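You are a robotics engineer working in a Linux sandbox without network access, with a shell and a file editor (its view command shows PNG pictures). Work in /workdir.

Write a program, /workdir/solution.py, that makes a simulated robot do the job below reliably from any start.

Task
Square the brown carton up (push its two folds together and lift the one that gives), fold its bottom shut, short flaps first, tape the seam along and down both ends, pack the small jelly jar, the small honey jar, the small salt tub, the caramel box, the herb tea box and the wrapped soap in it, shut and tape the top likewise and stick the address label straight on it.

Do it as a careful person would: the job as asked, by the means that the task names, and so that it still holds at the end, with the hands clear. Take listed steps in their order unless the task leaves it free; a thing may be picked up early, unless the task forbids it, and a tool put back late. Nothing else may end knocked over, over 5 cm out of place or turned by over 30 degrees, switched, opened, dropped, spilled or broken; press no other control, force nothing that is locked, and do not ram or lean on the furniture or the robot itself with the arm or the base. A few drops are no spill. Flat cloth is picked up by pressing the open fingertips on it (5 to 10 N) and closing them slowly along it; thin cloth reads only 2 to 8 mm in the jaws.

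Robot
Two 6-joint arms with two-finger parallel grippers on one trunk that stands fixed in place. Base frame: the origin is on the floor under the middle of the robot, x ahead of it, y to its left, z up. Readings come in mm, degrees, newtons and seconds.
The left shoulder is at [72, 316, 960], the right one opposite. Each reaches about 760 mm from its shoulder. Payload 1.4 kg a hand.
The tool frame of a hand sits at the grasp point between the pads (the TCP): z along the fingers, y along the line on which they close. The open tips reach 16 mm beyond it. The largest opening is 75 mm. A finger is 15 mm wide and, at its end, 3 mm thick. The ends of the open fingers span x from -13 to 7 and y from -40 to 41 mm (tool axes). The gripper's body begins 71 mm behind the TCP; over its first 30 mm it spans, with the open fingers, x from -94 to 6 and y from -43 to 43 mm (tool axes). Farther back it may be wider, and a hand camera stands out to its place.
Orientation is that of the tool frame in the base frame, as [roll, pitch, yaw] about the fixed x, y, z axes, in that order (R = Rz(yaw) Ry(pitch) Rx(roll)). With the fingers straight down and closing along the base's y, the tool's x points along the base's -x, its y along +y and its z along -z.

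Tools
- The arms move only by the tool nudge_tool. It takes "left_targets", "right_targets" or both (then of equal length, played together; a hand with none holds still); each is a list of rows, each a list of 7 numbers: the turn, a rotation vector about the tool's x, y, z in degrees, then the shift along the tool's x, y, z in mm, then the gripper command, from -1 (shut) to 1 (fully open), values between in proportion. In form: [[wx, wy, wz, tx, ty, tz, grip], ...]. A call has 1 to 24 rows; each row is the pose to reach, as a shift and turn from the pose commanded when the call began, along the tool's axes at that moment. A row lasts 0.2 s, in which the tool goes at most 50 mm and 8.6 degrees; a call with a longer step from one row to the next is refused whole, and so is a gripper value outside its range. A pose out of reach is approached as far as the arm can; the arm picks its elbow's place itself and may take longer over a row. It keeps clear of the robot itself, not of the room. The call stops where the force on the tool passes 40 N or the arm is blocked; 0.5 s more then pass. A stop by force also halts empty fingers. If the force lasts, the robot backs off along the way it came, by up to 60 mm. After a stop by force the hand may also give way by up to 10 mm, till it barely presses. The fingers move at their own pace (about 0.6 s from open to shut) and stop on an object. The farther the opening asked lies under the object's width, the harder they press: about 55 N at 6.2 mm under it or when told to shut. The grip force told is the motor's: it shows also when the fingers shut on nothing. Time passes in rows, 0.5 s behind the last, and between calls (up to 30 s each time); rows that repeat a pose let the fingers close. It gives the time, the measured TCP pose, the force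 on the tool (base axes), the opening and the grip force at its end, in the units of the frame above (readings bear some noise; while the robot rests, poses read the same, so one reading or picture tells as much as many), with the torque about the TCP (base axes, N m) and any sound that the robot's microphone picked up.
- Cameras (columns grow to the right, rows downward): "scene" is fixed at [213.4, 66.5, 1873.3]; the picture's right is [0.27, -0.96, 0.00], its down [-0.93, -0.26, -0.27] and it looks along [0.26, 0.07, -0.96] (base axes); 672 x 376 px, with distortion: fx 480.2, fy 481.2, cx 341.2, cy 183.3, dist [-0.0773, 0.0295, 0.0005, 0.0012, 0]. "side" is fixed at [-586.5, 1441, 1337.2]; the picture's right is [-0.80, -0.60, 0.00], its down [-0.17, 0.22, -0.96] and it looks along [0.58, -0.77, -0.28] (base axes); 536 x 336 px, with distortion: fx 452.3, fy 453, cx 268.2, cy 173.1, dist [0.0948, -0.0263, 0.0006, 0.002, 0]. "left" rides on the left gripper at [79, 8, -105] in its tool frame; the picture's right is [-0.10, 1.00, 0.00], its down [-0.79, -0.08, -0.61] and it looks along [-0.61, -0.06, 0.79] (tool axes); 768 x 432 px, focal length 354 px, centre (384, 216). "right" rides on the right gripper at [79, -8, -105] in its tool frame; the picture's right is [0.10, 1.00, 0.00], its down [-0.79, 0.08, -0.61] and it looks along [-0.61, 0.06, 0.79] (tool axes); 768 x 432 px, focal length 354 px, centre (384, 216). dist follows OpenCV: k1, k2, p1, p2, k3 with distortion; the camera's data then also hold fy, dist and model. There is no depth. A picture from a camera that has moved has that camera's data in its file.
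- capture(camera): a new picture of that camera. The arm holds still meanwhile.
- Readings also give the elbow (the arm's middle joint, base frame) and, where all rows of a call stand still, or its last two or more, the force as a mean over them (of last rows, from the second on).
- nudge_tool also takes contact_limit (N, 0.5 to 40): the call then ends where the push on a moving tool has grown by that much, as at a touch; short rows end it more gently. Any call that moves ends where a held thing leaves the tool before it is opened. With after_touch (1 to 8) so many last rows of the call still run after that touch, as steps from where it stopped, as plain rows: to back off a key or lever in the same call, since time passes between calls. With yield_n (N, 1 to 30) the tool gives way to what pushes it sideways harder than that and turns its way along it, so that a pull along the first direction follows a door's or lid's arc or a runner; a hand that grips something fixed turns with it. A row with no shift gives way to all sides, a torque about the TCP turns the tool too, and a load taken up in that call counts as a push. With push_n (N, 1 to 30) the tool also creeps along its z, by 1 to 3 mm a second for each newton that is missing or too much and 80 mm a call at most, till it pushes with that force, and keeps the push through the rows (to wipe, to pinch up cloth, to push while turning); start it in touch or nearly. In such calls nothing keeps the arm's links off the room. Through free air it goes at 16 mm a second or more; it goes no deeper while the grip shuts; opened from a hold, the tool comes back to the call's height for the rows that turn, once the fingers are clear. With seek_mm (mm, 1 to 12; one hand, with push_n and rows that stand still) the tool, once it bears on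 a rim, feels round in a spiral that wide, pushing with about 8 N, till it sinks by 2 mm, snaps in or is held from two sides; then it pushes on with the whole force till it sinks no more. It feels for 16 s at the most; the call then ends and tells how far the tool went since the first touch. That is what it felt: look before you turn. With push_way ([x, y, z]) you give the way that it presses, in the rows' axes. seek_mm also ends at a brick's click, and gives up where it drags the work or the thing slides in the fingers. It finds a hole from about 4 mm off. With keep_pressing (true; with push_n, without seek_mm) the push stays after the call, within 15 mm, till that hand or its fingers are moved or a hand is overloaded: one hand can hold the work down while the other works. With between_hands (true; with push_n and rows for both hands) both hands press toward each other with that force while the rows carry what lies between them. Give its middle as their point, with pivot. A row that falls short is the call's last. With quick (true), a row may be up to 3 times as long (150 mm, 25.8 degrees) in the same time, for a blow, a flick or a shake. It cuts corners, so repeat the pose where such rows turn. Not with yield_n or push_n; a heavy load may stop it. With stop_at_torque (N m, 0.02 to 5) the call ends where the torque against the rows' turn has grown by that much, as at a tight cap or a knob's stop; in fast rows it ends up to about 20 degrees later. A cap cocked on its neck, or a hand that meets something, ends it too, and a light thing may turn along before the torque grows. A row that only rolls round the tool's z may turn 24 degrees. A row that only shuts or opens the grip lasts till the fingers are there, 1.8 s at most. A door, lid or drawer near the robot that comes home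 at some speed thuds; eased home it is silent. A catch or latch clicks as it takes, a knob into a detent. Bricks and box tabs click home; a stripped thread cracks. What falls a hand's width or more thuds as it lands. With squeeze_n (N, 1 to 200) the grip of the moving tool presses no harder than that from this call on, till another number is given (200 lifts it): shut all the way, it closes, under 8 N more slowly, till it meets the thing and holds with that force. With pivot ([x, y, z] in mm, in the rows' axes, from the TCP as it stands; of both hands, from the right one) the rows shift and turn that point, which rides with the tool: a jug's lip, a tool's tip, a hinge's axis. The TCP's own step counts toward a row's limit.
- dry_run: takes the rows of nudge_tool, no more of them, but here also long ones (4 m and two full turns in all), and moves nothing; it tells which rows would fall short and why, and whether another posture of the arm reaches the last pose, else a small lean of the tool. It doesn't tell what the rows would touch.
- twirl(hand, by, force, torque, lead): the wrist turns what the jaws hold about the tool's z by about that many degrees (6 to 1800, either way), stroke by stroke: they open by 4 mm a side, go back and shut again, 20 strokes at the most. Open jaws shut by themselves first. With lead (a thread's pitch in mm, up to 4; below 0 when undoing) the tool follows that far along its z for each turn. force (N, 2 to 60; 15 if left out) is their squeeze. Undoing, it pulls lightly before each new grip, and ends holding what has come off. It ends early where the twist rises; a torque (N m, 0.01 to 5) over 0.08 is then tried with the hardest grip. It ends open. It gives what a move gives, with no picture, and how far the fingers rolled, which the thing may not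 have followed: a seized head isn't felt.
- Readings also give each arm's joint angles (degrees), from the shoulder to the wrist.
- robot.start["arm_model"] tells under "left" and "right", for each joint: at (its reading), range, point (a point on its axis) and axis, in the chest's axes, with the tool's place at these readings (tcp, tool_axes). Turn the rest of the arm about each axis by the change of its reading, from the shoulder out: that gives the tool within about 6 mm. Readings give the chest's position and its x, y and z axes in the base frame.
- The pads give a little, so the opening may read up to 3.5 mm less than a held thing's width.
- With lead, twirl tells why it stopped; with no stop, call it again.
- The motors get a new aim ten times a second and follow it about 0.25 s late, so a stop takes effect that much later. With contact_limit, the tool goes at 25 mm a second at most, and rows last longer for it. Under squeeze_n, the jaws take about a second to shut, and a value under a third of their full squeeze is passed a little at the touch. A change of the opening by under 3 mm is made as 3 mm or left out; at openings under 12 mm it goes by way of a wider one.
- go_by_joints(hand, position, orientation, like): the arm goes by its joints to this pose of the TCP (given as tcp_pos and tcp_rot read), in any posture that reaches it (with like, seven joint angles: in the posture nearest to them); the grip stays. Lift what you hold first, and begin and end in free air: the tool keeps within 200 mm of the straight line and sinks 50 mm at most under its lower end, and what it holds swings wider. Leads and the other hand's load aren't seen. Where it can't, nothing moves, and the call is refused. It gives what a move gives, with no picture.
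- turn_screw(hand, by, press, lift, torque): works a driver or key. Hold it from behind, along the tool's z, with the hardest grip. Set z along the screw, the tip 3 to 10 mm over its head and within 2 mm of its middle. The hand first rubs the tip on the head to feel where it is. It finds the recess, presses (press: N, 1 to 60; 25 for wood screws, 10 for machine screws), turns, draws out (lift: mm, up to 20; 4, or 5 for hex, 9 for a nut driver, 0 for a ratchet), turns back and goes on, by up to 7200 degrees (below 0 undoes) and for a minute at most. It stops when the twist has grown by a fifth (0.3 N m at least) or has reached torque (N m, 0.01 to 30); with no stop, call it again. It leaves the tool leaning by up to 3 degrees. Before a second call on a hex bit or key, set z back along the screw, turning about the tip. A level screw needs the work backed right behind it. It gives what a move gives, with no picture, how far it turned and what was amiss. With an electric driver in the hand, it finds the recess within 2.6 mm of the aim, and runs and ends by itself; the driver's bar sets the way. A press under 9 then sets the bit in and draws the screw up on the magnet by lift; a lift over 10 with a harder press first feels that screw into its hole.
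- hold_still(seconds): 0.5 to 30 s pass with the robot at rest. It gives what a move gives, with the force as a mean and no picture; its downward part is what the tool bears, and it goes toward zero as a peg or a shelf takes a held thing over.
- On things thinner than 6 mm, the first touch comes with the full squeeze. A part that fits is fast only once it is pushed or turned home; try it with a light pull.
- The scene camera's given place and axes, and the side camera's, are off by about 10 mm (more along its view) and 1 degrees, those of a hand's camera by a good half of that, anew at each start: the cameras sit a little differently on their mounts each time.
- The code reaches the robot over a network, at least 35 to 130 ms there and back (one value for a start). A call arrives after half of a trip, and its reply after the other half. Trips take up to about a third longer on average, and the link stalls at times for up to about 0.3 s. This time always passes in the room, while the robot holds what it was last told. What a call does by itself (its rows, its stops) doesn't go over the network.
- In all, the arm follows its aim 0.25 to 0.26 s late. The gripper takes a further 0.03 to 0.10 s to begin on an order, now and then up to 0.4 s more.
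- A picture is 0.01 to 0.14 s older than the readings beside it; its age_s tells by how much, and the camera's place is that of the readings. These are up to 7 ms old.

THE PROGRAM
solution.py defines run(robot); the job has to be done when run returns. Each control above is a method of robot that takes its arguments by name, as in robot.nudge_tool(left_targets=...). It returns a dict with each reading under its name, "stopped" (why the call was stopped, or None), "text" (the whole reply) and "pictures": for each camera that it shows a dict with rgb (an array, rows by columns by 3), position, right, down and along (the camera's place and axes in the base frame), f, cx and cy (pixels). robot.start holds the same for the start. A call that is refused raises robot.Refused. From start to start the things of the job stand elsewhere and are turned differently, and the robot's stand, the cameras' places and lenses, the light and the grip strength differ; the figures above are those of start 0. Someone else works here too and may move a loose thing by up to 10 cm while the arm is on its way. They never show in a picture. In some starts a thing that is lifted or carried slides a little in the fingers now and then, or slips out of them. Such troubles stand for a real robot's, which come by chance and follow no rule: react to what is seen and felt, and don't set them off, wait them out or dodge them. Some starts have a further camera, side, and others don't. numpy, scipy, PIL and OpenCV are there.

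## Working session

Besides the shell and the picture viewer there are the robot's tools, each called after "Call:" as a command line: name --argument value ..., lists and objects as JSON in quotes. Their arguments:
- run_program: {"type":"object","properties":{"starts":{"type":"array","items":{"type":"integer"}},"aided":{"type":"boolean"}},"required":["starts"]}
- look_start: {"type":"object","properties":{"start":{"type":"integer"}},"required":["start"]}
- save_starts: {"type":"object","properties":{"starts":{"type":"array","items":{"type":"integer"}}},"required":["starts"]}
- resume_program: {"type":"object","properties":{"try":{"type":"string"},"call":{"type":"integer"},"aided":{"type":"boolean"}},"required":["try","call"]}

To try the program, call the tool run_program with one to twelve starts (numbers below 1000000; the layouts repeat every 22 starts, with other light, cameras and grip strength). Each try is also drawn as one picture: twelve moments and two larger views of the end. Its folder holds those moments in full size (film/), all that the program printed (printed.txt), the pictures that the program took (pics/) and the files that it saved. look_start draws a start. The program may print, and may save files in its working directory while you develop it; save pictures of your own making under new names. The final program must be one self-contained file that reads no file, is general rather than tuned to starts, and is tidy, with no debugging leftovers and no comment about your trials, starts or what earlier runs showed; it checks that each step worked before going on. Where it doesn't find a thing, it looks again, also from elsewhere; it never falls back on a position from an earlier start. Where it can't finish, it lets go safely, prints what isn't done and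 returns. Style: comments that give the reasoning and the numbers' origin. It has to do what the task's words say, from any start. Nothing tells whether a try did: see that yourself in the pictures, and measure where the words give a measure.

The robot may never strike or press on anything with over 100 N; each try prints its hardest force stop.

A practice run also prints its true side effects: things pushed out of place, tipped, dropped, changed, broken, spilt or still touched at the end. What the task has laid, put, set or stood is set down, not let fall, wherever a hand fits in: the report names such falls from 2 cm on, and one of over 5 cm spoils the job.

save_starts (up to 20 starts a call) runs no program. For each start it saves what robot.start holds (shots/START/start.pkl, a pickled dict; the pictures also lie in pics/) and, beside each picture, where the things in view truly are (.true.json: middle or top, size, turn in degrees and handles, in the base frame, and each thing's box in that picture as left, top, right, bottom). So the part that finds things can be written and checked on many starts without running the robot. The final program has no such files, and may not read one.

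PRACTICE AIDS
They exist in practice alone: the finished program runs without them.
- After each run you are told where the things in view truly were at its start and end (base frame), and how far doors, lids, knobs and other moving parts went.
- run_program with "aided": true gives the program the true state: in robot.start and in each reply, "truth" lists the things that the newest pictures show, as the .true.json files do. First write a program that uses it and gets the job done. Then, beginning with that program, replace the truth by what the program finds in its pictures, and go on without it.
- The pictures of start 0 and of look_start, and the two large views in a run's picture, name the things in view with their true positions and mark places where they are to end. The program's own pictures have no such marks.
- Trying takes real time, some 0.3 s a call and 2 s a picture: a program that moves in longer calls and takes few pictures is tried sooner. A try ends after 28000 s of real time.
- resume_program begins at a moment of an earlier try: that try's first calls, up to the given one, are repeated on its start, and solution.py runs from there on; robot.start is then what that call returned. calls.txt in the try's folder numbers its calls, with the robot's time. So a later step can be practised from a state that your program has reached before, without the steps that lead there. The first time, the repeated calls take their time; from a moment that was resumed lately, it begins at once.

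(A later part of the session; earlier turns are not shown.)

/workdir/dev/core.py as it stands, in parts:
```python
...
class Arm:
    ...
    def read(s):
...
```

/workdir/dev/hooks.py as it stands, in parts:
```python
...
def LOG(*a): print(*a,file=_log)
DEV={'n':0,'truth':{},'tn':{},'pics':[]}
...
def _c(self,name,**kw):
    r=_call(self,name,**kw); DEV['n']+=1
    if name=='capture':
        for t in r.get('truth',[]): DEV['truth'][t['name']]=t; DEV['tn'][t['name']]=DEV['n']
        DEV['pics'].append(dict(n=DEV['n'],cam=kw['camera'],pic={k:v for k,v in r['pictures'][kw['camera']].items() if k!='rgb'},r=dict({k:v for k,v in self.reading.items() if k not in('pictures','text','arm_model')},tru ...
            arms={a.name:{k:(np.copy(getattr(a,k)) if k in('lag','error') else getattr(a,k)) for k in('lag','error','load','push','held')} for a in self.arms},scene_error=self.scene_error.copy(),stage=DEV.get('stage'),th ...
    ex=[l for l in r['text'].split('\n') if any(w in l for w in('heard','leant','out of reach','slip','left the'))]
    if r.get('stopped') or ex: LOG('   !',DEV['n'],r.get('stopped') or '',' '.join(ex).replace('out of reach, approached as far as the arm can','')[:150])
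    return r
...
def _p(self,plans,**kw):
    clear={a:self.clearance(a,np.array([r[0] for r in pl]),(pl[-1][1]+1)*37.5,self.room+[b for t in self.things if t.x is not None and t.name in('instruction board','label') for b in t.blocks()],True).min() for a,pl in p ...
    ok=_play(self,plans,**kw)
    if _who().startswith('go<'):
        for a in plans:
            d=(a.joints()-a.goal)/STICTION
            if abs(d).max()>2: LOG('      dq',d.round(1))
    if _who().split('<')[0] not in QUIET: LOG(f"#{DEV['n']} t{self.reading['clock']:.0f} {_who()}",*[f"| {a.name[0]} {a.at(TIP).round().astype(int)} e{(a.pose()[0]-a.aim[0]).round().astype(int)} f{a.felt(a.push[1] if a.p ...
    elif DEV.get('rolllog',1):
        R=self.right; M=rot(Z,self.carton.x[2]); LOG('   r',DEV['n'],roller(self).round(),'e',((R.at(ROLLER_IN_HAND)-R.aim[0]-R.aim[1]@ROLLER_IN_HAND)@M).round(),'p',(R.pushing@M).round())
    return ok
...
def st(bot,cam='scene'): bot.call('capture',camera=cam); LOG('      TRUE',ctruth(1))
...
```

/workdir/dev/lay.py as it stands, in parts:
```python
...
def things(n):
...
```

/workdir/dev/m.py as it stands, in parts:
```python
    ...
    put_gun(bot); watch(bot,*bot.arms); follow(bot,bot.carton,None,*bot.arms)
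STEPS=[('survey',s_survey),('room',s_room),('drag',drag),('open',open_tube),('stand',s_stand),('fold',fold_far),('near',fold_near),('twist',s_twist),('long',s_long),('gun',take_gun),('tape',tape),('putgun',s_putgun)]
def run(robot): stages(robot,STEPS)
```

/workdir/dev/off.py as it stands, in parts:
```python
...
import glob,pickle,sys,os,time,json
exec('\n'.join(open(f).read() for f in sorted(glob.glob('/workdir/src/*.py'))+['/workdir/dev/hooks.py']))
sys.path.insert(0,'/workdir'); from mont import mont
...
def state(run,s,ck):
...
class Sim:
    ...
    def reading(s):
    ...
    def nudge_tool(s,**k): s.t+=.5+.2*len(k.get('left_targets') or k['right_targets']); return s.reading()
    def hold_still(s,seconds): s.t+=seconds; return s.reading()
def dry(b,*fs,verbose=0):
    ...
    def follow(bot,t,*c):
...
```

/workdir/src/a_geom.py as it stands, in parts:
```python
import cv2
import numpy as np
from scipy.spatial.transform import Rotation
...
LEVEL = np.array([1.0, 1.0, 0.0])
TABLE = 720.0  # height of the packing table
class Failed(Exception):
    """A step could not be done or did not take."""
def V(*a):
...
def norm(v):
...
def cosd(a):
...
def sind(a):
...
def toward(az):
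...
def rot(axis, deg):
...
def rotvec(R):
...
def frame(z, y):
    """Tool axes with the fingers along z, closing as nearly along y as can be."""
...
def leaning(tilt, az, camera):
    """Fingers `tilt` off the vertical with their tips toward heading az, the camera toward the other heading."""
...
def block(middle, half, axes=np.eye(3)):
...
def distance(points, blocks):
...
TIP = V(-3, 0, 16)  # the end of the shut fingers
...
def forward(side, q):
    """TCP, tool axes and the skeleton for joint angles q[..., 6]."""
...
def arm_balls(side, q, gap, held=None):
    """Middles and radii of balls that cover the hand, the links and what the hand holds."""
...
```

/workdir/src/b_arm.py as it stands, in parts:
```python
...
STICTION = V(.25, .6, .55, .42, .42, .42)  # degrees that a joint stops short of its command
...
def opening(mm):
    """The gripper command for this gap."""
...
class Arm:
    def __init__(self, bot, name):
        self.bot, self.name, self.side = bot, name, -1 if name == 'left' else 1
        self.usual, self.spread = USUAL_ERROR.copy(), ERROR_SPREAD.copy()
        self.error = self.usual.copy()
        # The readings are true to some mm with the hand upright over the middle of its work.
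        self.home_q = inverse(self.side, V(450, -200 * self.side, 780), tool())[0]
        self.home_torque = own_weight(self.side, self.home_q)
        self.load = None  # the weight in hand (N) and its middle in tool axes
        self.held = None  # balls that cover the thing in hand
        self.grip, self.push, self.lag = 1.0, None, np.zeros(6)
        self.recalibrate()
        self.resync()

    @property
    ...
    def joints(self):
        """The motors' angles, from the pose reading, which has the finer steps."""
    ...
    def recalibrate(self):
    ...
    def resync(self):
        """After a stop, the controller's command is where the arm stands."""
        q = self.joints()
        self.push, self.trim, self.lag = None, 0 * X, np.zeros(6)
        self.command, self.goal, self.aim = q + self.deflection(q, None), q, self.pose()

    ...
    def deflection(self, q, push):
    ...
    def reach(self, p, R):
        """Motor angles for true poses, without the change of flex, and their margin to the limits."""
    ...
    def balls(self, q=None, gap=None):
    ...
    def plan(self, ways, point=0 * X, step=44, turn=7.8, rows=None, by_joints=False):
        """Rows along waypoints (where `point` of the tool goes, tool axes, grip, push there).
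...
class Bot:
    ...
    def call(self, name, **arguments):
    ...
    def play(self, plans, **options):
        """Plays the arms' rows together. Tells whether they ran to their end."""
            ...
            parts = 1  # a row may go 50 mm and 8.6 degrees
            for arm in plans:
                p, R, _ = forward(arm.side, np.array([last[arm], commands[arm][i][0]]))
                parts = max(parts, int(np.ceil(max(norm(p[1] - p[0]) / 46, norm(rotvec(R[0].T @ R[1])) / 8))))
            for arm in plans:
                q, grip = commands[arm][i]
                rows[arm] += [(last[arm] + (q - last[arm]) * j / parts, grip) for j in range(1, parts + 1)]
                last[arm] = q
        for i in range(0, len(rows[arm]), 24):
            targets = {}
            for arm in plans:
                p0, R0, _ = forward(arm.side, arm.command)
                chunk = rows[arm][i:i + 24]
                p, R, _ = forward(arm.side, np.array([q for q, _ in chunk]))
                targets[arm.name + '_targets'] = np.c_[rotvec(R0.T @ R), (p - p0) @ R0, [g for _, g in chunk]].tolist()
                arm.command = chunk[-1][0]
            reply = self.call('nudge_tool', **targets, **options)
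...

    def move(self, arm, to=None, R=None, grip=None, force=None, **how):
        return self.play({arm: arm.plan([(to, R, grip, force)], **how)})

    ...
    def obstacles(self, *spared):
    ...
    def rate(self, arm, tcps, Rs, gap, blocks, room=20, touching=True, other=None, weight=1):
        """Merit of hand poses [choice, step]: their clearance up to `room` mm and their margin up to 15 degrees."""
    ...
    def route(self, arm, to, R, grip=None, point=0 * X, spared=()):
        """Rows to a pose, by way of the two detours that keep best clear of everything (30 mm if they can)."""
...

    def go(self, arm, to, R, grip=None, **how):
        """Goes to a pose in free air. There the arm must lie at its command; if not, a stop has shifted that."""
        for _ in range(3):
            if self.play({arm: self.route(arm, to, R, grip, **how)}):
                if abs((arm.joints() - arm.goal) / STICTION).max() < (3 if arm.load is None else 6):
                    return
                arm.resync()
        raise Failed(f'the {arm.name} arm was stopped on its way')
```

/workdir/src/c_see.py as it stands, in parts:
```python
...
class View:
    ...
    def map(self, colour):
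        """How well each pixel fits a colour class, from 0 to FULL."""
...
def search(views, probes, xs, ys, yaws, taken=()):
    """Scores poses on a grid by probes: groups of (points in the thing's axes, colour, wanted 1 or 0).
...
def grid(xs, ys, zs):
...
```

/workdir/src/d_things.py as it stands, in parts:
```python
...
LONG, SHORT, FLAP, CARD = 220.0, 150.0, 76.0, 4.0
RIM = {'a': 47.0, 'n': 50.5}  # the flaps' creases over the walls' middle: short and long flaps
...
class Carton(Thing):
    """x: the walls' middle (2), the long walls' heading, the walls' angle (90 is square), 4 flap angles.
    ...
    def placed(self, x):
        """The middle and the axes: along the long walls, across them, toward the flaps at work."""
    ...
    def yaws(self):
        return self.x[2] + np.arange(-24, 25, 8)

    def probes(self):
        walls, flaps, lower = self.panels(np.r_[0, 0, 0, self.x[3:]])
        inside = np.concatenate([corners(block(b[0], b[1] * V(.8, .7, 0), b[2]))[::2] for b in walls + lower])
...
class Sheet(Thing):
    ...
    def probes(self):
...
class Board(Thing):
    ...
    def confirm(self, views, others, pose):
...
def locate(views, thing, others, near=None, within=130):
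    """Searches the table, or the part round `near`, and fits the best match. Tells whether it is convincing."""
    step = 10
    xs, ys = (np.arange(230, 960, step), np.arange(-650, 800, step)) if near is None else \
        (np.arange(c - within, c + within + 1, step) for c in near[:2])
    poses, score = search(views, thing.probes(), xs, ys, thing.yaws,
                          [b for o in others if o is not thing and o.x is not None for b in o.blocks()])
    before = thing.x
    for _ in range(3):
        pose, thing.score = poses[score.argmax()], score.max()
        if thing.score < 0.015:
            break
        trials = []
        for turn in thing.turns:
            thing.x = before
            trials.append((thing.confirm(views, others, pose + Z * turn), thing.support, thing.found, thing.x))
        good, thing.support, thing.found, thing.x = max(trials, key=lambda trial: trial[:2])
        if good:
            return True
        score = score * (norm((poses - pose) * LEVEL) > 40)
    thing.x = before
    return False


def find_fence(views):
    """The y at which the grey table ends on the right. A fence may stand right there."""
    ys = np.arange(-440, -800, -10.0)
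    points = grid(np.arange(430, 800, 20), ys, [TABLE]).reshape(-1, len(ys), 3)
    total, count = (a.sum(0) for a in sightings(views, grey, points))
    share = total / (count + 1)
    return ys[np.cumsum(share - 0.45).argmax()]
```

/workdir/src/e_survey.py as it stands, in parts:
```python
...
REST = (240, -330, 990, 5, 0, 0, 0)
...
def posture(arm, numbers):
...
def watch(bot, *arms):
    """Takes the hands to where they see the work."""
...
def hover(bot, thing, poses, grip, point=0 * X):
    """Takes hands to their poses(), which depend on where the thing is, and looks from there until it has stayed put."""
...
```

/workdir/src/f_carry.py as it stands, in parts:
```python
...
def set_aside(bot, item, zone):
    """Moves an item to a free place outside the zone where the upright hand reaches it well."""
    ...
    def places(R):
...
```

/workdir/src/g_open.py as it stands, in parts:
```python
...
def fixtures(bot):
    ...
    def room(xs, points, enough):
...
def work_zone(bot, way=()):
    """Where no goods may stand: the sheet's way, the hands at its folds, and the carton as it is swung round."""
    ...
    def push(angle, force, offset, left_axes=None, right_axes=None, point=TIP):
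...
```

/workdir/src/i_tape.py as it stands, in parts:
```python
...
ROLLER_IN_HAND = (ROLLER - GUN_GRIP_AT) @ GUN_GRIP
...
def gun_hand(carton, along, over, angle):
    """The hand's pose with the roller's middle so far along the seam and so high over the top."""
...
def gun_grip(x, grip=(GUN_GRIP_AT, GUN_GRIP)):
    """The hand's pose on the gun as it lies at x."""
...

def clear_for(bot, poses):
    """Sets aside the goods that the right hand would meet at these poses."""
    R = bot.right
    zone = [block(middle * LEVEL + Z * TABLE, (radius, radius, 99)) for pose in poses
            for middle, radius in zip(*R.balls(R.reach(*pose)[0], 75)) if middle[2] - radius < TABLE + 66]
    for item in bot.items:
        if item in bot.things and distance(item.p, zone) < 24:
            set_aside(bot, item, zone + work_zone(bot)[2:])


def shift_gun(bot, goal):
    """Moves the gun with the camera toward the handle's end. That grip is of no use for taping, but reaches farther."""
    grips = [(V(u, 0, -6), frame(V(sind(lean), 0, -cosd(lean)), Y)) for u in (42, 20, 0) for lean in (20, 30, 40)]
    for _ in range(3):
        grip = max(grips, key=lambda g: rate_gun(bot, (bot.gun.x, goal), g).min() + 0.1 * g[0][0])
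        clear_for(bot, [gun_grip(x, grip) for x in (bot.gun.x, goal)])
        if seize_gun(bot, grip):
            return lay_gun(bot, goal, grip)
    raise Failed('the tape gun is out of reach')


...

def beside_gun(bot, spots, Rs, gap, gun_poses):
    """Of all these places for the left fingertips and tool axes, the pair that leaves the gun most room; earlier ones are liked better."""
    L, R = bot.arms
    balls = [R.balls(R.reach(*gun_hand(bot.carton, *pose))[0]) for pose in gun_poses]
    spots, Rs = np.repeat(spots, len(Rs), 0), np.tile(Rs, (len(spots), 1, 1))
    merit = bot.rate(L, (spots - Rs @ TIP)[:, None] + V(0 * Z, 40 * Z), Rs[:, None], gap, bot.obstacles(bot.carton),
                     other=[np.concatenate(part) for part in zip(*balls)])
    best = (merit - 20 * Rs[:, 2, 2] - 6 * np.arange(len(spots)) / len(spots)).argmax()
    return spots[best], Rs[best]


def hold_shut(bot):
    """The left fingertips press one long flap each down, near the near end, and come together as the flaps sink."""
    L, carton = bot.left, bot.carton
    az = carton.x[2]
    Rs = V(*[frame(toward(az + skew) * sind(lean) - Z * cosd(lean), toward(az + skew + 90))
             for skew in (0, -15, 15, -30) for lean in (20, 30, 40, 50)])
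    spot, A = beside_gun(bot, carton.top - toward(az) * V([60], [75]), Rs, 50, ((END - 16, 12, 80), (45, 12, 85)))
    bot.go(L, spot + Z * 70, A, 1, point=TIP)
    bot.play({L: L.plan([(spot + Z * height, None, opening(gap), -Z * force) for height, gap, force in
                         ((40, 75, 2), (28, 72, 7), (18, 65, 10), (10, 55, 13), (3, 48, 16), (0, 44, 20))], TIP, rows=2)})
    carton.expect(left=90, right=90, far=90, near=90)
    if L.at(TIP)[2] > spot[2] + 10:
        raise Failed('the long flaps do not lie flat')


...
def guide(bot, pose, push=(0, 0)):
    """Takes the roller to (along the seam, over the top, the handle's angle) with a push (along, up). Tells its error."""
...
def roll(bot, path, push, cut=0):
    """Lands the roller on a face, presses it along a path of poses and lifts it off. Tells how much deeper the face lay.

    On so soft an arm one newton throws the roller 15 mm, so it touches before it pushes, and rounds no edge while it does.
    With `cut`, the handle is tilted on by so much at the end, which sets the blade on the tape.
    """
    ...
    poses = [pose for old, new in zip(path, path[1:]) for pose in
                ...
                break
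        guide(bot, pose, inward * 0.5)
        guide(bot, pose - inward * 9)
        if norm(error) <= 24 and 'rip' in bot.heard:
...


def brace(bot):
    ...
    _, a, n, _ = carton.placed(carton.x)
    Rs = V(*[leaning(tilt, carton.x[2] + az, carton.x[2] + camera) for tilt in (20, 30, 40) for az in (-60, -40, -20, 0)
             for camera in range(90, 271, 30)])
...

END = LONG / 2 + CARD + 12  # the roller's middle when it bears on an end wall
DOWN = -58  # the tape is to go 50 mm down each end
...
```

```bash
cd /workdir; python3 - <<'E'
import re
def sub(f,a,b,n=1):
    s=open(f).read(); assert s.count(a)>=1,(f,a); open(f,'w').write(s.replace(a,b) if n==0 else s.replace(a,b,n))
sub('src/a_geom.py','import cv2\n','import re\n\nimport cv2\n')
f='src/b_arm.py'
sub(f,'''        self.recalibrate()
        self.resync()
''','''        self.recalibrate()
        self.resync()
''')
sub(f,'''        """After a stop, the controller's command is where the arm stands."""
        q = self.joints()
        self.push, self.trim, self.lag = None, 0 * X, np.zeros(6)
''','''        """After a stop, the controller's command is where the arm stands, give or take the friction."""
        q = self.joints()
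        self.push, self.trim, self.lag, self.adrift = None, 0 * X, np.zeros(6), True
''')
s=open(f).read()
i=s.index("        for i in range(0, len(rows[arm]), 24):"); j=s.index("    def move(self, arm")
s=s[:i]+'''        return all(self.send({arm: part[i:i + 24] for arm, part in rows.items()}, options)
                   for i in range(0, len(rows[arm]), 24))

    def send(self, rows, options):
        """One call of rows (joint command, grip). Where it ends early, the arms take up from where they are."""
        targets, paths = {}, {}
        for arm, part in rows.items():
            paths[arm] = np.array([arm.command] + [q for q, _ in part])
            p, R, _ = forward(arm.side, paths[arm])
            targets[arm.name + '_targets'] = np.c_[rotvec(R[0].T @ R[1:]), (p[1:] - p[0]) @ R[0], [g for _, g in part]].tolist()
            arm.command = paths[arm][-1]
        reply = self.call('nudge_tool', **targets, **options)
        short = {arm: re.search(r'row (\\d+).*?short by ([\\d.]+) mm', str(text)) for arm in rows
                 for key, text in reply.items() if key.startswith(arm.name) and 'out of reach' in key}
        if not reply['stopped'] and not short:
            return True
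        last = [int(match[1]) for match in short.values() if match and not reply['stopped']]
        for arm, path in paths.items():
            arm.resync()
            if last:  # the row that fell short was the last one, and its command stays
                before, after = path[min(last) - 1:min(last) + 1]
                step = norm(forward(arm.side, after)[0] - forward(arm.side, before)[0])
                arm.command = after + (before - after) * min(1, float(short[arm][2]) / (step + 0.1) if short.get(arm) else 0)
        return False

    def anchor(self, arm):
        """Rows are relative, and a stop leaves their origin in doubt. A move by joints is absolute and settles it."""
        p, R, _ = forward(arm.side, arm.command)
        try:
            self.call('go_by_joints', hand=arm.name, position=p.tolist(), like=list(self.reading[arm.name + '_joint angles']),
                      orientation=Rotation.from_matrix(R).as_euler('xyz', degrees=True).tolist())
            arm.adrift = False
        except self.robot.Refused:
            pass

'''+s[j:]
i=s.index("    def go(self, arm")
s=s[:i]+'''    def go(self, arm, to, R, grip=None, **how):
        """Goes to a pose in free air."""
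        for _ in range(3):
            if self.play({arm: self.route(arm, to, R, grip, **how)}):
                if arm.adrift:
                    self.anchor(arm)
                return
        raise Failed(f'the {arm.name} arm was stopped on its way')
'''
open(f,'w').write(s)
sub(f,'''        self.recalibrate()
        self.resync()
''','''        self.recalibrate()
        self.resync()
''')
f='src/d_things.py'
sub(f,"np.arange(-24, 25, 8)\n\n    def probes(self):\n        walls","np.arange(-48, 49, 8)\n\n    def probes(self):\n        walls")
s=open(f).read()
i=s.index("    before = thing.x\n    for _ in range(3):"); j=s.index("def find_fence")
s=s[:i]+'''    before, trials = thing.x, [(False, 0, 0, thing.x)]
    for _ in range(3):
        pose, thing.score = poses[score.argmax()], score.max()
        if thing.score < 0.015 or max(trial[:2] for trial in trials) > (True, thing.enough[0] + 0.12):
            break
        for turn in thing.turns:
            thing.x = before
            trials.append((thing.confirm(views, others, pose + Z * turn), thing.support, thing.found, thing.x))
        score = score * (norm((poses - pose) * V(1, 1, 2 * (len(thing.yaws) > 1))) > 40)
    good, thing.support, thing.found, x = max(trials, key=lambda trial: trial[:2])
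    thing.x = x if good else before
    return good


'''+s[j:]
open(f,'w').write(s)

f='src/i_tape.py'
s=open(f).read()
i=s.index("def clear_for"); j=s.index("def shift_gun")
s=s[:i]+s[j:]
s=s.replace("clear_for(bot, [gun_grip(x, grip) for x in (bot.gun.x, goal)])","clear_for(bot, bot.right, [gun_grip(x, grip) for x in (bot.gun.x, goal)])")
i=s.index("def beside_gun"); j=s.index("def hold_shut")
s=s[:i]+'''def beside_gun(bot, spots, Rs, gap, force, strokes):
    """Of all these places for the left fingertips and tool axes, the pair that leaves the gun most room.

    strokes: the gun's poses with their pushes. The controller minds the arms as commanded, that is, bent by their pushes.
    """
    L, R = bot.arms
    a = toward(bot.carton.x[2])
    qs = [R.reach(*gun_hand(bot.carton, *pose))[0] for pose, _ in strokes]
    bent = [arm_balls(1, q + R.deflection(q, (a * push[0] + Z * push[1], ROLLER_IN_HAND)), 24) for q, (_, push) in zip(qs, strokes)]
    spots, Rs = np.repeat(spots, len(Rs), 0), np.tile(Rs, (len(spots), 1, 1))
    merit = bot.rate(L, (spots - Rs @ TIP)[:, None] + V(0 * Z, 40 * Z), Rs[:, None], gap, bot.obstacles(bot.carton),
                     other=[np.concatenate(part) for part in zip(*map(R.balls, qs))])
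    merit += -20 * Rs[:, 2, 2] - 6 * np.arange(len(spots)) / len(spots)

    def apart(i):
        q = L.reach(spots[i] - Rs[i] @ TIP, Rs[i])[0]
        middles, radii = arm_balls(-1, q + L.deflection(q, (-force * Z, TIP)), gap)
        return min((norm(middles[:, None] - m) - radii[:, None] - r).min() for m, r in bent)

    best = max(merit.argsort()[-60:], key=lambda i: merit[i] + min(apart(i), 45))
    LOG('beside', merit[best], apart(best), spots[best], Rs[best][:, 2])
    return spots[best], Rs[best]


'''+s[j:]
s=s.replace("Rs, 50, ((END - 16, 12, 80), (45, 12, 85)))","Rs, 50, 20,\n                         (((END - 16, 12, 80), (0, -11)), ((45, 12, 85), (0, -11))))")
i=s.index("    Rs = V(*[leaning(tilt, carton.x[2] + az, carton.x[2] + camera) for tilt in (20, 30, 40) for az in (-60"); j=s.index("END = LONG")
s=s[:i]+'''    Rs = V(*[leaning(tilt, carton.x[2] + az, carton.x[2] + camera) for tilt in (20, 30, 40) for az in (-80, -60, -40, -20, 0)
             for camera in range(90, 271, 30)])
    spot, A = beside_gun(bot, carton.top + grid((10, 40, 70), (25, 50), [0]) @ V(a, n, Z), Rs, 0, 16,
                         (((-100, 12, 45), (0, 0)), ((-END, -9, 38), (11, 0)), ((-END, DOWN, 60), (11, 0))))
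    bot.go(L, spot + Z * 35, A, -1, point=TIP)
    bot.play({L: L.plan([(spot, None, None, -2 * Z), (None, None, None, -16 * Z)], TIP, rows=3)})


'''+s[j:]
s=s.replace('''        guide(bot, pose, inward * 0.5)
''','''        bot.right.trim *= 0
        guide(bot, pose, inward * 0.5)
''')
open(f,'w').write(s)
open('src/f_carry.py','a').write('''

def clear_for(bot, arm, poses):
    """Sets aside the goods that this arm would meet at these poses."""
    zone = [block(middle * LEVEL + Z * TABLE, (radius, radius, 99)) for pose in poses
            for middle, radius in zip(*arm.balls(arm.reach(*pose)[0], 75)) if middle[2] - radius < TABLE + 70]
    for item in bot.items:
        if zone and item in bot.things and distance(item.p, zone) < 28:
            set_aside(bot, item, zone + work_zone(bot)[2:])
''')
E
cat > src/j_turn.py <<'E'
# =====================================================================================
# Turning the carton over. It is pinched by its long walls at its centre of gravity: the left
# fingertip is a pivot, and the two right ones roll it half round.
# =====================================================================================
BALANCE = 10.0  # the centre of gravity lies so far from the walls' middle, toward the open end
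DRIVE = V(4, 0, 16)  # the middle between the edges of the right fingertips that bear on the wall
HALF = SHORT / 2 + CARD


def rolling(carton, share):
    """The right tool's axes at this share of the roll. Its wrist lies on the axis, and its camera passes below."""
    n = carton.placed(carton.x)[2]
    midway = frame(n * cosd(15) + Z * sind(15), np.cross(Z, n))
    return rot(n, 180 * share - 90) @ (midway if midway[2, 0] < 0 else midway @ rot(Z, 180))


def roll_way(carton, goal):
    """The pinch's middle, the carton as it is headed and the share of the roll, from start to end."""
    high = TABLE + 180  # the flaps' corners sweep a circle of 160 mm
    heights = [carton.placed(carton.x)[0][2] - BALANCE, TABLE + 150] + [high] * 13 + [TABLE + 120, goal.placed(goal.x)[0][2] + BALANCE + 12]
    for height, share in zip(heights, np.r_[0, 0, np.linspace(0, 1, 13), 1, 1]):
        between = Carton(carton.x + (goal.x - carton.x) * share, carton.state)
        yield between.p * LEVEL + Z * height, between, share


def pivot_axes(bot, carton, goal):
    """Axes for the left tool, which leans into the wall by 40 degrees or more and stays beside what the carton sweeps."""
    way = list(roll_way(carton, goal))
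    n = carton.placed(carton.x)[2]
    Rs = V(*[rot(z, spin) @ frame(z, side * n) for tilt in (45, 55, 65) for az in range(-90, -44, 10) for spin in (-25, 0, 25)
             for side in (-1, 1) for z in [toward(carton.x[2] + az) * sind(tilt) - Z * cosd(tilt)]])
    swept = block(way[8][0], (160, HALF, 160), rot(Z, way[8][1].x[2]))
    merit = 25 * -Rs[:, :, 2] @ n
    for (middle, at, _), blocks in ((way[0], []), (way[8], [swept]), (way[-1], [])):
        turned = rot(Z, at.x[2] - carton.x[2]) @ Rs
        tcps = middle + at.placed(at.x)[2] * HALF - turned @ TIP
        merit += bot.rate(bot.left, tcps[:, None], turned[:, None], 0, fixtures(bot) + blocks, 12, other=((), ()))
    return Rs[merit.argmax()]


def turn_over(bot):
    L, R, carton = bot.left, bot.right, bot.carton
    goal = Carton((*bot.places['packing'], 90, 0, 0, 0, 0), 'upright')
    pivot, yaw = pivot_axes(bot, carton, goal), carton.x[2]

    def hands(middle, at, share, off=0, force=0, borne=0):
        n = at.placed(at.x)[2]
        return ((middle + n * (HALF + off), rot(Z, at.x[2] - yaw) @ pivot, -1, Z * borne - n * force),
                (middle - n * (HALF + off), rolling(at, share), opening(44), Z * borne + n * force))

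    def pinch(steps, **how):
        lefts, rights = zip(*steps)
        plans = {L: L.plan(lefts, TIP, **how), R: R.plan(rights, DRIVE, **how)}
        return bot.play(plans)

    for arm, point in ((L, TIP), (R, DRIVE)):
        ends = [hands(*step, off)[arm is R] for step in list(roll_way(carton, goal))[::8] for off in (0, 40)]
        clear_for(bot, arm, [(p - A @ point, A) for p, A, _, _ in ends])
    hover(bot, carton, lambda: {arm: (p + Z * 25, A) for arm, (p, A, _, _) in
                                zip(bot.arms, hands(*next(roll_way(carton, goal)), 45))}, opening(44), TIP)
    way = list(roll_way(carton, goal))
    pinch([hands(*way[0], off) for off in (25, 8)], rows=3)
    pinch([hands(*way[0], -2, 1), hands(*way[0], 0, 5)], rows=3)
    if abs(norm(L.at(TIP) - R.at(DRIVE)) - 2 * HALF) > 14:
        raise Failed('the carton is not between the fingers')
    st(bot)
    for part in (way[1:3], way[3:6], way[6:9], way[9:12], way[12:15], way[15:]):
        pinch([hands(*step, 0, 5, 0.6) for step in part], rows=3)
        st(bot)
    middle, at, _ = way[-1]
    pinch([hands(middle - Z * 14, at, 1, 0, 5)], rows=3)
    pinch([hands(middle - Z * 12, at, 1), hands(middle - Z * 5, at, 1, 20), hands(middle + Z * 30, at, 1, 45)], rows=3)
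    bot.things[0] = bot.carton = goal
    watch(bot, L, R)
    follow(bot, goal, None, L, R)
E
cat > /tmp/t5.py <<'E'
exec(open('/workdir/dev/off.py').read())
for s in (1,):
    b=state(69,1,'putgun')
    for a in b.arms: a.adrift=False
    b.carton.x[:3]=(470,-27,-29); b.places['packing']=V(455,20,-30)
    b.right.held=b.right.load=None
    for a in b.arms:
        p,R=posture(a,REST); a.goal=a.command=a.reach(p,R)[0]; a.aim=(p,R); a.push=None
    print(b.places,b.edge,[(i.name,i.x.round()) for i in b.items])
    DEV['carton']=0
    dry(b,turn_over,verbose=1)
E
export OMP_NUM_THREADS=1 OPENBLAS_NUM_THREADS=1; python3 /tmp/t5.py 2>&1 | cut -c1-220
```

```text
{'on flaps': array([470., -30., -29.]), 'upright': array([510., -20., -33.]), 'packing': array([455.,  20., -30.])} 346.61807760236275 [('herb tea box', array([ 421., -369.,    2.])), ('jelly jar', array([437., 285.,   0
#1 t3 go<hover | l [531  82 862] e[0 1 0] f[-0.2 -1.  -0.2] g44
FAILED the right hand cannot reach [ 410. -135.  862.]
t3 
```

```bash
cd /workdir; cat > /tmp/t6.py <<'E'
exec(open('/workdir/dev/off.py').read())
b=state(69,1,'putgun'); R=b.right
for C in ((470,-27,-29),(455,20,-30),(500,0,-33),(500,30,-15),(470,30,-15)):
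  c=Carton((*C,90,0,0,0,0),'on flaps'); n=c.placed(c.x)[2]
  print(C)
  for z,share,off in ((836,0,45),(836,0,0),(900,0,0),(900,.25,0),(900,.5,0),(900,.75,0),(900,1,0),(785,1,0),(785,1,45)):
    A=rolling(c,share); q,m=R.reach(c.p*LEVEL+Z*z-n*(79+off)-A@DRIVE,A); print('  ',z,share,off,q.round(),round(m))
E
python3 /tmp/t6.py
```

```text
(470, -27, -29)
   836 0 45 [  -1.   64.  146. -121.   13.  -91.] -33
   836 0 0 [   8.   63.  142. -115.   21.  -91.] -27
   900 0 0 [   8.   44.  148. -103.   21.  -91.] -15
   900 0.25 0 [   8.   53.  145. -130.   28.  -27.] -43
   900 0.5 0 [   8.   53.  144. -132.   39.   18.] -44
   900 0.75 0 [   8.   49.  147. -120.   48.   54.] -33
   900 1 0 [   8.   44.  149. -103.   52.   89.] -15
   785 1 0 [   8.   76.  134. -120.   52.   89.] -32
   785 1 45 [  -0.   78.  138. -126.   43.   89.] -39
(455, 20, -30)
   836 0 45 [  11.   66.  149. -126.   26.  -91.] -38
   836 0 0 [  19.   63.  143. -117.   33.  -91.] -29
   900 0 0 [  18.   44.  150. -105.   33.  -91.] -17
   900 0.25 0 [  19.   51.  147. -125.   39.  -34.] -38
   900 0.5 0 [  19.   52.  147. -128.   50.   12.] -41
   900 0.75 0 [  19.   49.  149. -120.   60.   51.] -32
   900 1 0 [  19.   44.  150. -104.   64.   89.] -17
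   785 1 0 [  19.   76.  135. -122.   64.   89.] -34
   785 1 45 [  12.   80.  141. -130.   57.   89.] -43
(500, 0, -33)
   836 0 45 [   8.   63.  144. -117.   26.  -91.] -30
   836 0 0 [  14.   62.  137. -109.   32.  -91.] -22
   900 0 0 [ 14.  44. 144. -98.  32. -91.] -11
   900 0.25 0 [  14.   51.  141. -119.   38.  -33.] -32
   900 0.5 0 [  14.   51.  141. -122.   49.   12.] -35
   900 0.75 0 [  14.   49.  142. -114.   59.   51.] -26
   900 1 0 [ 14.  44. 144. -98.  62.  89.] -11
   785 1 0 [  14.   74.  130. -115.   62.   89.] -27
   785 1 45 [   8.   77.  136. -123.   56.   89.] -35
(500, 30, -15)
   836 0 45 [  4.  62. 124. -98.   4. -90.] -10
   836 0 0 [ 11.  63. 120. -94.  11. -90.] -6
   900 0 0 [ 11.  49. 125. -85.  10. -90.] 3
   900 0.25 0 [  11.   59.  118. -123.   18.  -13.] -36
   900 0.5 0 [  11.   58.  120. -119.   29.   27.] -32
   900 0.75 0 [  11.   53.  123. -104.   38.   59.] -17
   900 1 0 [ 11.  48. 126. -84.  41.  89.] 3
   785 1 0 [ 11.  74. 114. -98.  41.  89.] -10
   785 1 45 [   4.   74.  118. -101.   34.   89.] -14
(470, 30, -15)
   836 0 45 [   5.   62.  131. -104.    4.  -90.] -17
   836 0 0 [  12.   62.  127. -100.   11.  -90.] -12
   900 0 0 [ 12.  46. 133. -90.  11. -90.] -3
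   900 0.25 0 [  12.   57.  126. -128.   19.  -15.] -40
   900 0.5 0 [  12.   56.  127. -124.   30.   26.] -37
   900 0.75 0 [  12.   52.  131. -110.   39.   58.] -22
   900 1 0 [ 12.  46. 133. -90.  42.  89.] -2
   785 1 0 [  12.   73.  120. -104.   42.   89.] -17
   785 1 45 [   5.   74.  124. -108.   35.   89.] -21
```

```bash
cd /workdir; cat > /tmp/t6.py <<'E'
exec(open('/workdir/dev/off.py').read())
b=state(69,1,'putgun'); R=b.right
def ax(c,phi,lam):
    n=c.placed(c.x)[2]; return rot(n,phi)@frame(n*cosd(lam)-Z*sind(lam),np.cross(Z,n))
for C in ((470,-27,-29),(455,20,-30),(440,-30,-37),(500,-50,-41),(455,20,-10)):
  c=Carton((*C,90,0,0,0,0),'on flaps'); n=c.placed(c.x)[2]
  print(C)
  for lam in (28,):
   for z in (890,836,785):
    for off in (0,30):
     print('  ',lam,z,off,[round(float(R.reach(c.p*LEVEL+Z*(z+off*.5)-n*(79+off)-A@DRIVE,A)[1])) for phi in range(-75,76,15) for A in [ax(c,phi,lam)]])
E
python3 /tmp/t6.py
```

```text
(470, -27, -29)
   28 890 0 [-7, 15, 20, 26, 33, 40, 39, 30, 21, 13, 6]
   28 890 30 [-7, 10, 16, 23, 30, 38, 36, 27, 19, 12, 5]
   28 836 0 [-23, -4, 16, 23, 29, 36, 39, 30, 21, 13, 6]
   28 836 30 [-27, -5, 13, 18, 25, 33, 36, 27, 19, 12, 5]
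   28 785 0 [-32, -17, 0, 17, 28, 35, 39, 30, 21, 13, 6]
   28 785 30 [-38, -21, -1, 17, 23, 30, 36, 27, 19, 12, 5]
(455, 20, -30)
   28 890 0 [-2, 18, 23, 28, 33, 39, 44, 36, 27, 19, 12]
   28 890 30 [-3, 14, 18, 24, 30, 36, 41, 33, 24, 16, 9]
   28 836 0 [-16, 1, 18, 25, 30, 35, 41, 36, 27, 19, 12]
   28 836 30 [-21, -1, 15, 19, 24, 30, 36, 34, 24, 16, 9]
   28 785 0 [-25, -11, 4, 17, 29, 34, 40, 36, 27, 19, 12]
   28 785 30 [-32, -16, 1, 17, 23, 28, 35, 34, 24, 16, 9]
(440, -30, -37)
   28 890 0 [-9, 11, 14, 18, 23, 28, 33, 37, 28, 19, 13]
   28 890 30 [-9, 5, 9, 14, 20, 25, 30, 34, 25, 16, 9]
   28 836 0 [-26, -7, 12, 15, 19, 23, 28, 33, 28, 19, 13]
   28 836 30 [-33, -10, 6, 9, 14, 19, 24, 30, 25, 16, 9]
   28 785 0 [-35, -21, -6, 8, 18, 22, 27, 33, 28, 19, 13]
   28 785 30 [-44, -28, -10, 8, 12, 16, 22, 28, 25, 16, 9]
(500, -50, -41)
   28 890 0 [-2, 18, 23, 27, 32, 37, 43, 38, 28, 20, 14]
   28 890 30 [-3, 14, 18, 23, 28, 34, 39, 35, 26, 17, 11]
   28 836 0 [-16, 1, 18, 24, 28, 33, 39, 38, 28, 20, 14]
   28 836 30 [-21, -1, 15, 18, 23, 29, 34, 35, 26, 17, 11]
   28 785 0 [-25, -11, 3, 17, 28, 32, 38, 38, 28, 20, 14]
   28 785 30 [-32, -16, 0, 16, 21, 27, 32, 35, 26, 17, 11]
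(455, 20, -10)
   28 890 0 [-1, 21, 29, 37, 42, 35, 29, 22, 17, 10, -37]
   28 890 30 [1, 19, 26, 36, 38, 33, 27, 22, 17, -5, -45]
   28 836 0 [-16, 5, 26, 34, 42, 35, 29, 22, 17, 12, -31]
   28 836 30 [-16, 7, 24, 32, 38, 33, 27, 22, 17, 3, -42]
   28 785 0 [-24, -7, 13, 33, 42, 35, 29, 22, 17, 12, -28]
   28 785 30 [-27, -7, 15, 31, 39, 33, 27, 22, 17, 9, -36]
```

```bash
cd /workdir; cat > src/j_turn.py <<'E'
# =====================================================================================
# Turning the carton over. It is pinched by its long walls at its centre of gravity: the left
# fingertip is a pivot, and the two right ones roll it. The wrist allows a quarter turn at a
# time, so in between the carton stands on its end.
# =====================================================================================
BALANCE = 10.0  # the centre of gravity lies so far from the walls' middle, toward the open end
DRIVE = V(4, 0, 16)  # the middle between the edges of the right fingertips that bear on the wall
HALF = SHORT / 2 + CARD
# The pinch's height on the flaps, on end and upright, and where the corners clear the table in each quarter turn.
STANDS, CLEARS = TABLE + V(RIM['n'] + FLAP - BALANCE, LONG / 2 + CARD, RIM['n'] + CARD + BALANCE), TABLE + V(172, 145)


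def pivot_axes(bot, xs):
    """Axes for the left tool at the heading 0. It leans well into the wall and stays beside what the carton sweeps."""
    Rs = V(*[rot(z, spin) @ frame(z, side * Y) for tilt in (45, 55, 65) for az in range(-90, -44, 10) for spin in (-25, 0, 25)
             for side in (-1, 1) for z in [toward(az) * sind(tilt) - Z * cosd(tilt)]])
    merit = -40 * Rs[:, 1, 2]
    for x, height in ((xs[0], CLEARS[0]), (xs[-1], CLEARS[1]), (xs[-1], STANDS[2])):
        turn, middle = rot(Z, x[2]), x * LEVEL + Z * height
        tcps = (middle - turn @ Rs @ TIP)[:, None] + V(HALF, HALF + 25)[:, None] * turn[:, 1]
        merit += bot.rate(bot.left, tcps, (turn @ Rs)[:, None], 0, fixtures(bot) + [block(middle, (160, HALF, 160), turn)], 12,
                          other=((), ()))
    return Rs[merit.argmax()]


def pinching(pivot, x, height, roll, off=0, force=0, borne=0):
    """Both hands' waypoints, so far off the walls of a carton at x, at this part of a quarter turn."""
    turn, middle = rot(Z, x[2]), x * LEVEL + Z * height
    n = turn[:, 1]
    drive = rot(Y, roll - 35) @ frame(Y * cosd(28) - Z * sind(28), -X)  # leaning more, the flare would touch the wall
    return ((middle + n * (HALF + off), turn @ pivot, -1, Z * borne - n * force),
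            (middle - n * (HALF + off), turn @ drive, opening(44), Z * borne + n * force))


def turn_over(bot):
    L, R, carton = bot.left, bot.right, bot.carton
    goal = bot.places['packing']
    pivot = pivot_axes(bot, (carton.x[:3], goal))

    def pinch(*steps, rows=3):
        lefts, rights = zip(*[pinching(pivot, *step) for step in steps])
        bot.play({L: L.plan(lefts, TIP, rows=rows), R: R.plan(rights, DRIVE, rows=rows)})

    for i, arm in enumerate(bot.arms):
        ends = [pinching(pivot, goal, STANDS[2], 90, off)[i] for off in (0, 25)]
        clear_for(bot, arm, [(p - A @ TIP, A) for p, A, _, _ in ends])
    hover(bot, carton, lambda: {arm: way[:2] for arm, way in zip(bot.arms, pinching(pivot, carton.x[:3], STANDS[0] + 10, 0, 35))},
          opening(44), TIP)
    xs = np.linspace(carton.x[:3], goal, 3)
    for start, end, low, high, lower in zip(xs, xs[1:], STANDS, CLEARS, STANDS[1:]):
        pinch((start, low, 0, 18), (start, low, 0, 6))
        pinch((start, low, 0, -2, 1), (start, low, 0, 0, 5))  # much more, and the soft arms would buckle sideways
        if abs(norm(L.at(TIP) - R.at(DRIVE)) - 2 * HALF) > 14:
            raise Failed('the carton is not between the fingers')
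        st(bot)
        pinch((start, low + 20, 0, 0, 5, 0.6), *[(start + (end - start) * roll / 90, high, roll, 0, 5, 0.6) for roll in (12, 28, 45)])
        st(bot)
        pinch(*[(start + (end - start) * roll / 90, height, roll, 0, 5, 0.6) for roll, height in
                ((62, high), (78, high - 8), (90, (high + lower) / 2), (90, lower + 12))])
        st(bot)
        pinch((end, lower - 3, 90, 0, 5), (end, lower, 90, 0, 1), (end, lower, 90, 22))
        st(bot)
        if lower > STANDS[2]:
            pinch((end, lower, 0, 25), rows=12)
    pinch((goal, STANDS[2] + 50, 90, 35))
    bot.things[0] = bot.carton = Carton((*goal, 90, 0, 0, 0, 0), 'upright')
    watch(bot, L, R)
    follow(bot, bot.carton, None, L, R)
E
python3 /tmp/t5.py 2>&1 | cut -c1-220
```

```text
{'on flaps': array([470., -30., -29.]), 'upright': array([510., -20., -33.]), 'packing': array([455.,  20., -30.])} 346.61807760236275 [('herb tea box', array([ 421., -369.,    2.])), ('jelly jar', array([437., 285.,   0
#1 t3 go<take | l [436 286 827] e[0 1 0] f[ 0.4 -0.4 -2. ] g75
#2 t5 take<set_aside | l [437 285 758] e[0 0 1] f[ 0.4 -0.7 -3.6] g75
#3 t5 take<set_aside | l [437 285 758] e[0 0 1] f[ 0.4 -0.7 -3.6] g51
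#4 t7 take<set_aside | l [436 286 836] e[ 0  1 -1] f[-0.3  0.2  1.3] g51
#5 t7 go<put | l [436 314 827] e[ 0 -1  0] f[0.2 0.5 0.1] g51
#6 t9 put<set_aside | l [437 314 758] e[ 0 -1  1] f[ 0.2  0.1 -1.8] g51 CLEAR-2
#7 t9 put<set_aside | l [437 314 758] e[ 0 -1  1] f[ 0.2  0.2 -1.8] g64
#8 t10 put<set_aside | l [437 314 826] e[ 0 -1 -1] f[-0.5  1.   2.9] g64
#9 t15 go<hover | l [525  73 847] e[0 1 0] f[ 0.4 -1.3 -0.7] g44
#10 t19 go<hover | r [ 415 -127  847] e[ 1 -1  0] f[0.1 0.7 0.1] g44
#11 t21 pinch<turn_over | l [511  48 836] e[0 1 0] f[ 0.4 -1.2 -0.6] g3 | r [428 -97 842] e[0 0 1] f[ 5.3  3.3 -4.1] g44
#12 t22 pinch<turn_over | l [509  43 836] e[0 1 0] f[-2.9 -4.8 -0.3] g3 | r [430 -92 842] e[0 0 0] f[ 4.5  5.9 -1.5] g44
#13 t25 pinch<turn_over | l [504  53 891] e[ 0 -1 -1] f[-2.8 -3.   1.5] g3 | r [430 -81 898] e[0 1 0] f[1.2 2.8 1.9] g44
#14 t28 pinch<turn_over | l [501  65 847] e[ 0 -1  1] f[-2.1 -3.8  1.2] g3 | r [429 -71 850] e[0 1 0] f[2.7 3.4 1.7] g44
#15 t30 pinch<turn_over | l [512  84 834] e[ 0 -1  0] f[-0.4  1.1  0.7] g3 | r [419 -90 837] e[0 1 0] f[-0.7 -1.9  0.6] g44
#16 t34 pinch<turn_over | l [514  86 834] e[ 0 -1  0] f[-0.3  1.1  0.7] g3 | r [410 -90 839] e[0 0 0] f[-0.4 -0.5  0.6] g44
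#17 t35 pinch<turn_over | l [505  71 834] e[0 1 0] f[ 0.3 -1.2 -0.3] g3 | r [420 -73 840] e[0 0 1] f[ 4.5  2.8 -3.5] g44
#18 t37 pinch<turn_over | l [502  66 834] e[0 1 0] f[-3.  -4.8 -0.2] g3 | r [422 -68 839] e[0 0 0] f[ 4.4  5.8 -1.4] g44
#19 t40 pinch<turn_over | l [498  76 864] e[ 0 -1 -1] f[-2.7 -2.9  1.6] g3 | r [422 -57 871] e[0 1 0] f[1.3 2.8 1.9] g44
#20 t43 pinch<turn_over | l [494  88 797] e[ 0 -1  1] f[-2.1 -3.8  1.2] g3 | r [421 -48 800] e[0 1 0] f[2.6 3.3 1.8] g44
#21 t45 pinch<turn_over | l [505 107 785] e[ 0 -1  0] f[-0.3  1.1  0.7] g3 | r [410 -67 788] e[0 1 0] f[-0.6 -2.   0.5] g44
#22 t46 pinch<turn_over | l [512 118 834] e[ 0 -1 -1] f[-0.2  1.3  1.2] g3 | r [404 -78 838] e[0 1 0] f[-0.7 -2.   0.5] g44
#23 t49 go<watch | l [307 233 987] e[0 0 0] f[-0.1  0.2 -1. ] g75
#24 t52 go<watch | r [ 307 -233  986] e[0 0 0] f[-0.8 -0.9  2.6] g75
t52 
```

```bash
cd /workdir; python3 - <<'E'
def sub(f,a,b,n=1):
    s=open(f).read(); assert s.count(a)>=1,(f,a); open(f,'w').write(s.replace(a,b) if n==0 else s.replace(a,b,n))
sub('src/f_carry.py','def clear_for(bot, arm, poses):','def clear_for(bot, arm, poses, gap=75):')
sub('src/f_carry.py','arm.reach(*pose)[0], 75))','arm.reach(*pose)[0], gap))')
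sub('src/j_turn.py','for p, A, _, _ in ends])','for p, A, _, _ in ends], 44 * i)')
sub('src/j_turn.py','''0, fixtures(bot) + [block(middle, (160, HALF, 160), turn)], 12,
                          other=((), ()))''','''0, bot.obstacles(bot.carton) + [block(middle, (160, HALF, 160), turn)],
                          12, other=((), ()))''')
sub('dev/m.py',"STEPS=[","""def s_turn(bot):
    bot.places.setdefault('packing',V(455,20,-30)); turn_over(bot)
STEPS=[""")
sub('dev/m.py',"('putgun',s_putgun)]","('putgun',s_putgun),('turn',s_turn)]")
sub('dev/hooks.py',"if abs(d).max()>2:","if abs(d).max()>2.5:")
sub('dev/hooks.py',"DEV.get('rolllog',1)","DEV.get('rolllog',0)")
sub('dev/hooks.py',"    ex=[l for","    if name=='go_by_joints': a=getattr(self,kw['hand']); LOG('      anchored',((a.joints()-a.goal)/STICTION).round(1),round(r['clock']))\n    ex=[l for")
sub('dev/off.py',"    def hold_still(s,seconds)","    def go_by_joints(s,**k): return s.reading()\n    def hold_still(s,seconds)")
E
python3 /tmp/t5.py 2>&1 | cut -c1-220 | head -3; python3 build.py dev/m.py
```

```text
{'on flaps': array([470., -30., -29.]), 'upright': array([510., -20., -33.]), 'packing': array([455.,  20., -30.])} 346.61807760236275 [('herb tea box', array([ 421., -369.,    2.])), ('jelly jar', array([437., 285.,   0
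#1 t3 go<hover | l [525  74 847] e[0 1 0] f[ 0.4 -1.4 -0.3] g44
#2 t7 go<hover | r [ 415 -127  847] e[ 1 -1  0] f[0.1 0.7 0.1] g44
2225 lines
```

Call:
resume_program --try "064_start1" --call 215 --aided true

```text
start 1: the program ran to its end; ended at 405 s after 87 calls; force stops 0; side effects: parcel gun is still touched; picture: runs/070_start1/film.png
truly, at the start (base frame, mm): brown carton middle [539.0, -40.0, 722.0], turned -100.0 degrees; small jelly jar middle [438.0, 242.0, 751.0], turned -137.0 degrees; brown carton inside top [495.0, -32.0, 798.0], turned -100.0 degrees; small honey jar middle [545.0, 364.0, 751.0], turned -42.0 degrees; small salt tub middle [525.0, 496.0, 750.0], turned 70.0 degrees; caramel box middle [377.0, -52.0, 750.0], turned -107.0 degrees; herb tea box middle [419.0, -373.0, 752.0], turned -89.0 degrees; wrapped soap middle [419.0, -461.0, 737.0], turned -116.0 degrees; address label middle [659.0, 353.0, 795.0], turned -99.0 degrees; brown carton back bottom flap middle [427.0, -173.0, 731.0], turned to 0.0 degrees (shut 90.0, open 0.0); brown carton right bottom flap middle [425.0, -208.0, 724.0], turned to -0.0 degrees (shut 90.0, open 0.0); brown carton front bottom flap middle [452.0, -25.0, 722.0], turned to 0.0 degrees (shut 90.0, open 0.0); brown carton left bottom flap middle [461.0, 9.0, 728.0], turned to 0.0 degrees (shut 90.0, open 0.0); brown carton back wall middle [514.0, -188.0, 731.0], turned to 178.0 degrees (shut 90.0, open 0.0); brown carton left wall middle [545.0, -5.0, 728.0], turned to 2.0 degrees (shut 90.0, open 0.0); brown carton back top flap middle [602.0, -203.0, 731.0], turned to 0.0 degrees (shut 90.0, open 0.0)
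truly, at the end (base frame, mm): brown carton middle [534.0, 2.0, 875.0], turned 25.0 degrees; small jelly jar middle [439.0, 286.0, 751.0], turned -137.0 degrees; brown carton inside top [515.0, 43.0, 799.0], turned 25.0 degrees; small honey jar middle [545.0, 364.0, 751.0], turned -42.0 degrees; small salt tub middle [525.0, 496.0, 750.0], turned 70.0 degrees; caramel box middle [525.0, -397.0, 750.0], turned -106.0 degrees; herb tea box middle [419.0, -373.0, 752.0], turned -89.0 degrees; wrapped soap middle [419.0, -461.0, 737.0], turned -116.0 degrees; address label middle [659.0, 353.0, 795.0], turned -99.0 degrees; brown carton front bottom flap middle [513.0, 48.0, 837.0], turned to 90.3 degrees (shut 90.0, open 0.0); brown carton back bottom flap middle [519.0, 51.0, 760.0], turned to 90.3 degrees (shut 90.0, open 0.0); red tape gun middle [276.0, 85.0, 1020.0], turned -29.0 degrees; brown carton left bottom flap middle [450.0, 15.0, 800.0], turned to 90.0 degrees (shut 90.0, open 0.0); brown carton right bottom flap middle [584.0, 77.0, 797.0], turned to 90.0 degrees (shut 90.0, open 0.0); brown carton back wall middle [540.0, 5.0, 722.0], turned to 92.5 degrees (shut 90.0, open 0.0); brown carton left wall middle [435.0, -43.0, 798.0], turned to 87.5 degrees (shut 90.0, open 0.0)
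truly, parts that move: brown carton back bottom flap turns from 90 (shut) to 0 (open) degrees: 0 at the start, 0 to 90.3 on the way, 90.3 at the end; brown carton right bottom flap turns from 90 (shut) to 0 (open) degrees: -0 at the start, -0 to 90.1 on the way, 90 at the end; brown carton front bottom flap turns from 90 (shut) to 0 (open) degrees: 0 at the start, 0 to 90.4 on the way, 90.3 at the end; brown carton left bottom flap turns from 90 (shut) to 0 (open) degrees: 0 at the start, 0 to 90 on the way, 90 at the end; brown carton back wall turns from 90 (shut) to 0 (open) degrees: 178 at the start, 92.5 to 178 on the way, 92.5 at the end; brown carton left wall turns from 90 (shut) to 0 (open) degrees: 2 at the start, 2 to 87.5 on the way, 87.5 at the end; brown carton back top flap turns from 90 (shut) to 0 (open) degrees: 0 at the start, 0 to 0 on the way, 0 at the end; brown carton left top flap turns from 90 (shut) to 0 (open) degrees: 0.3 at the start, 0.3 to 0.3 on the way, 0.3 at the end
FAILED tape Failed('the tape did not take')
```

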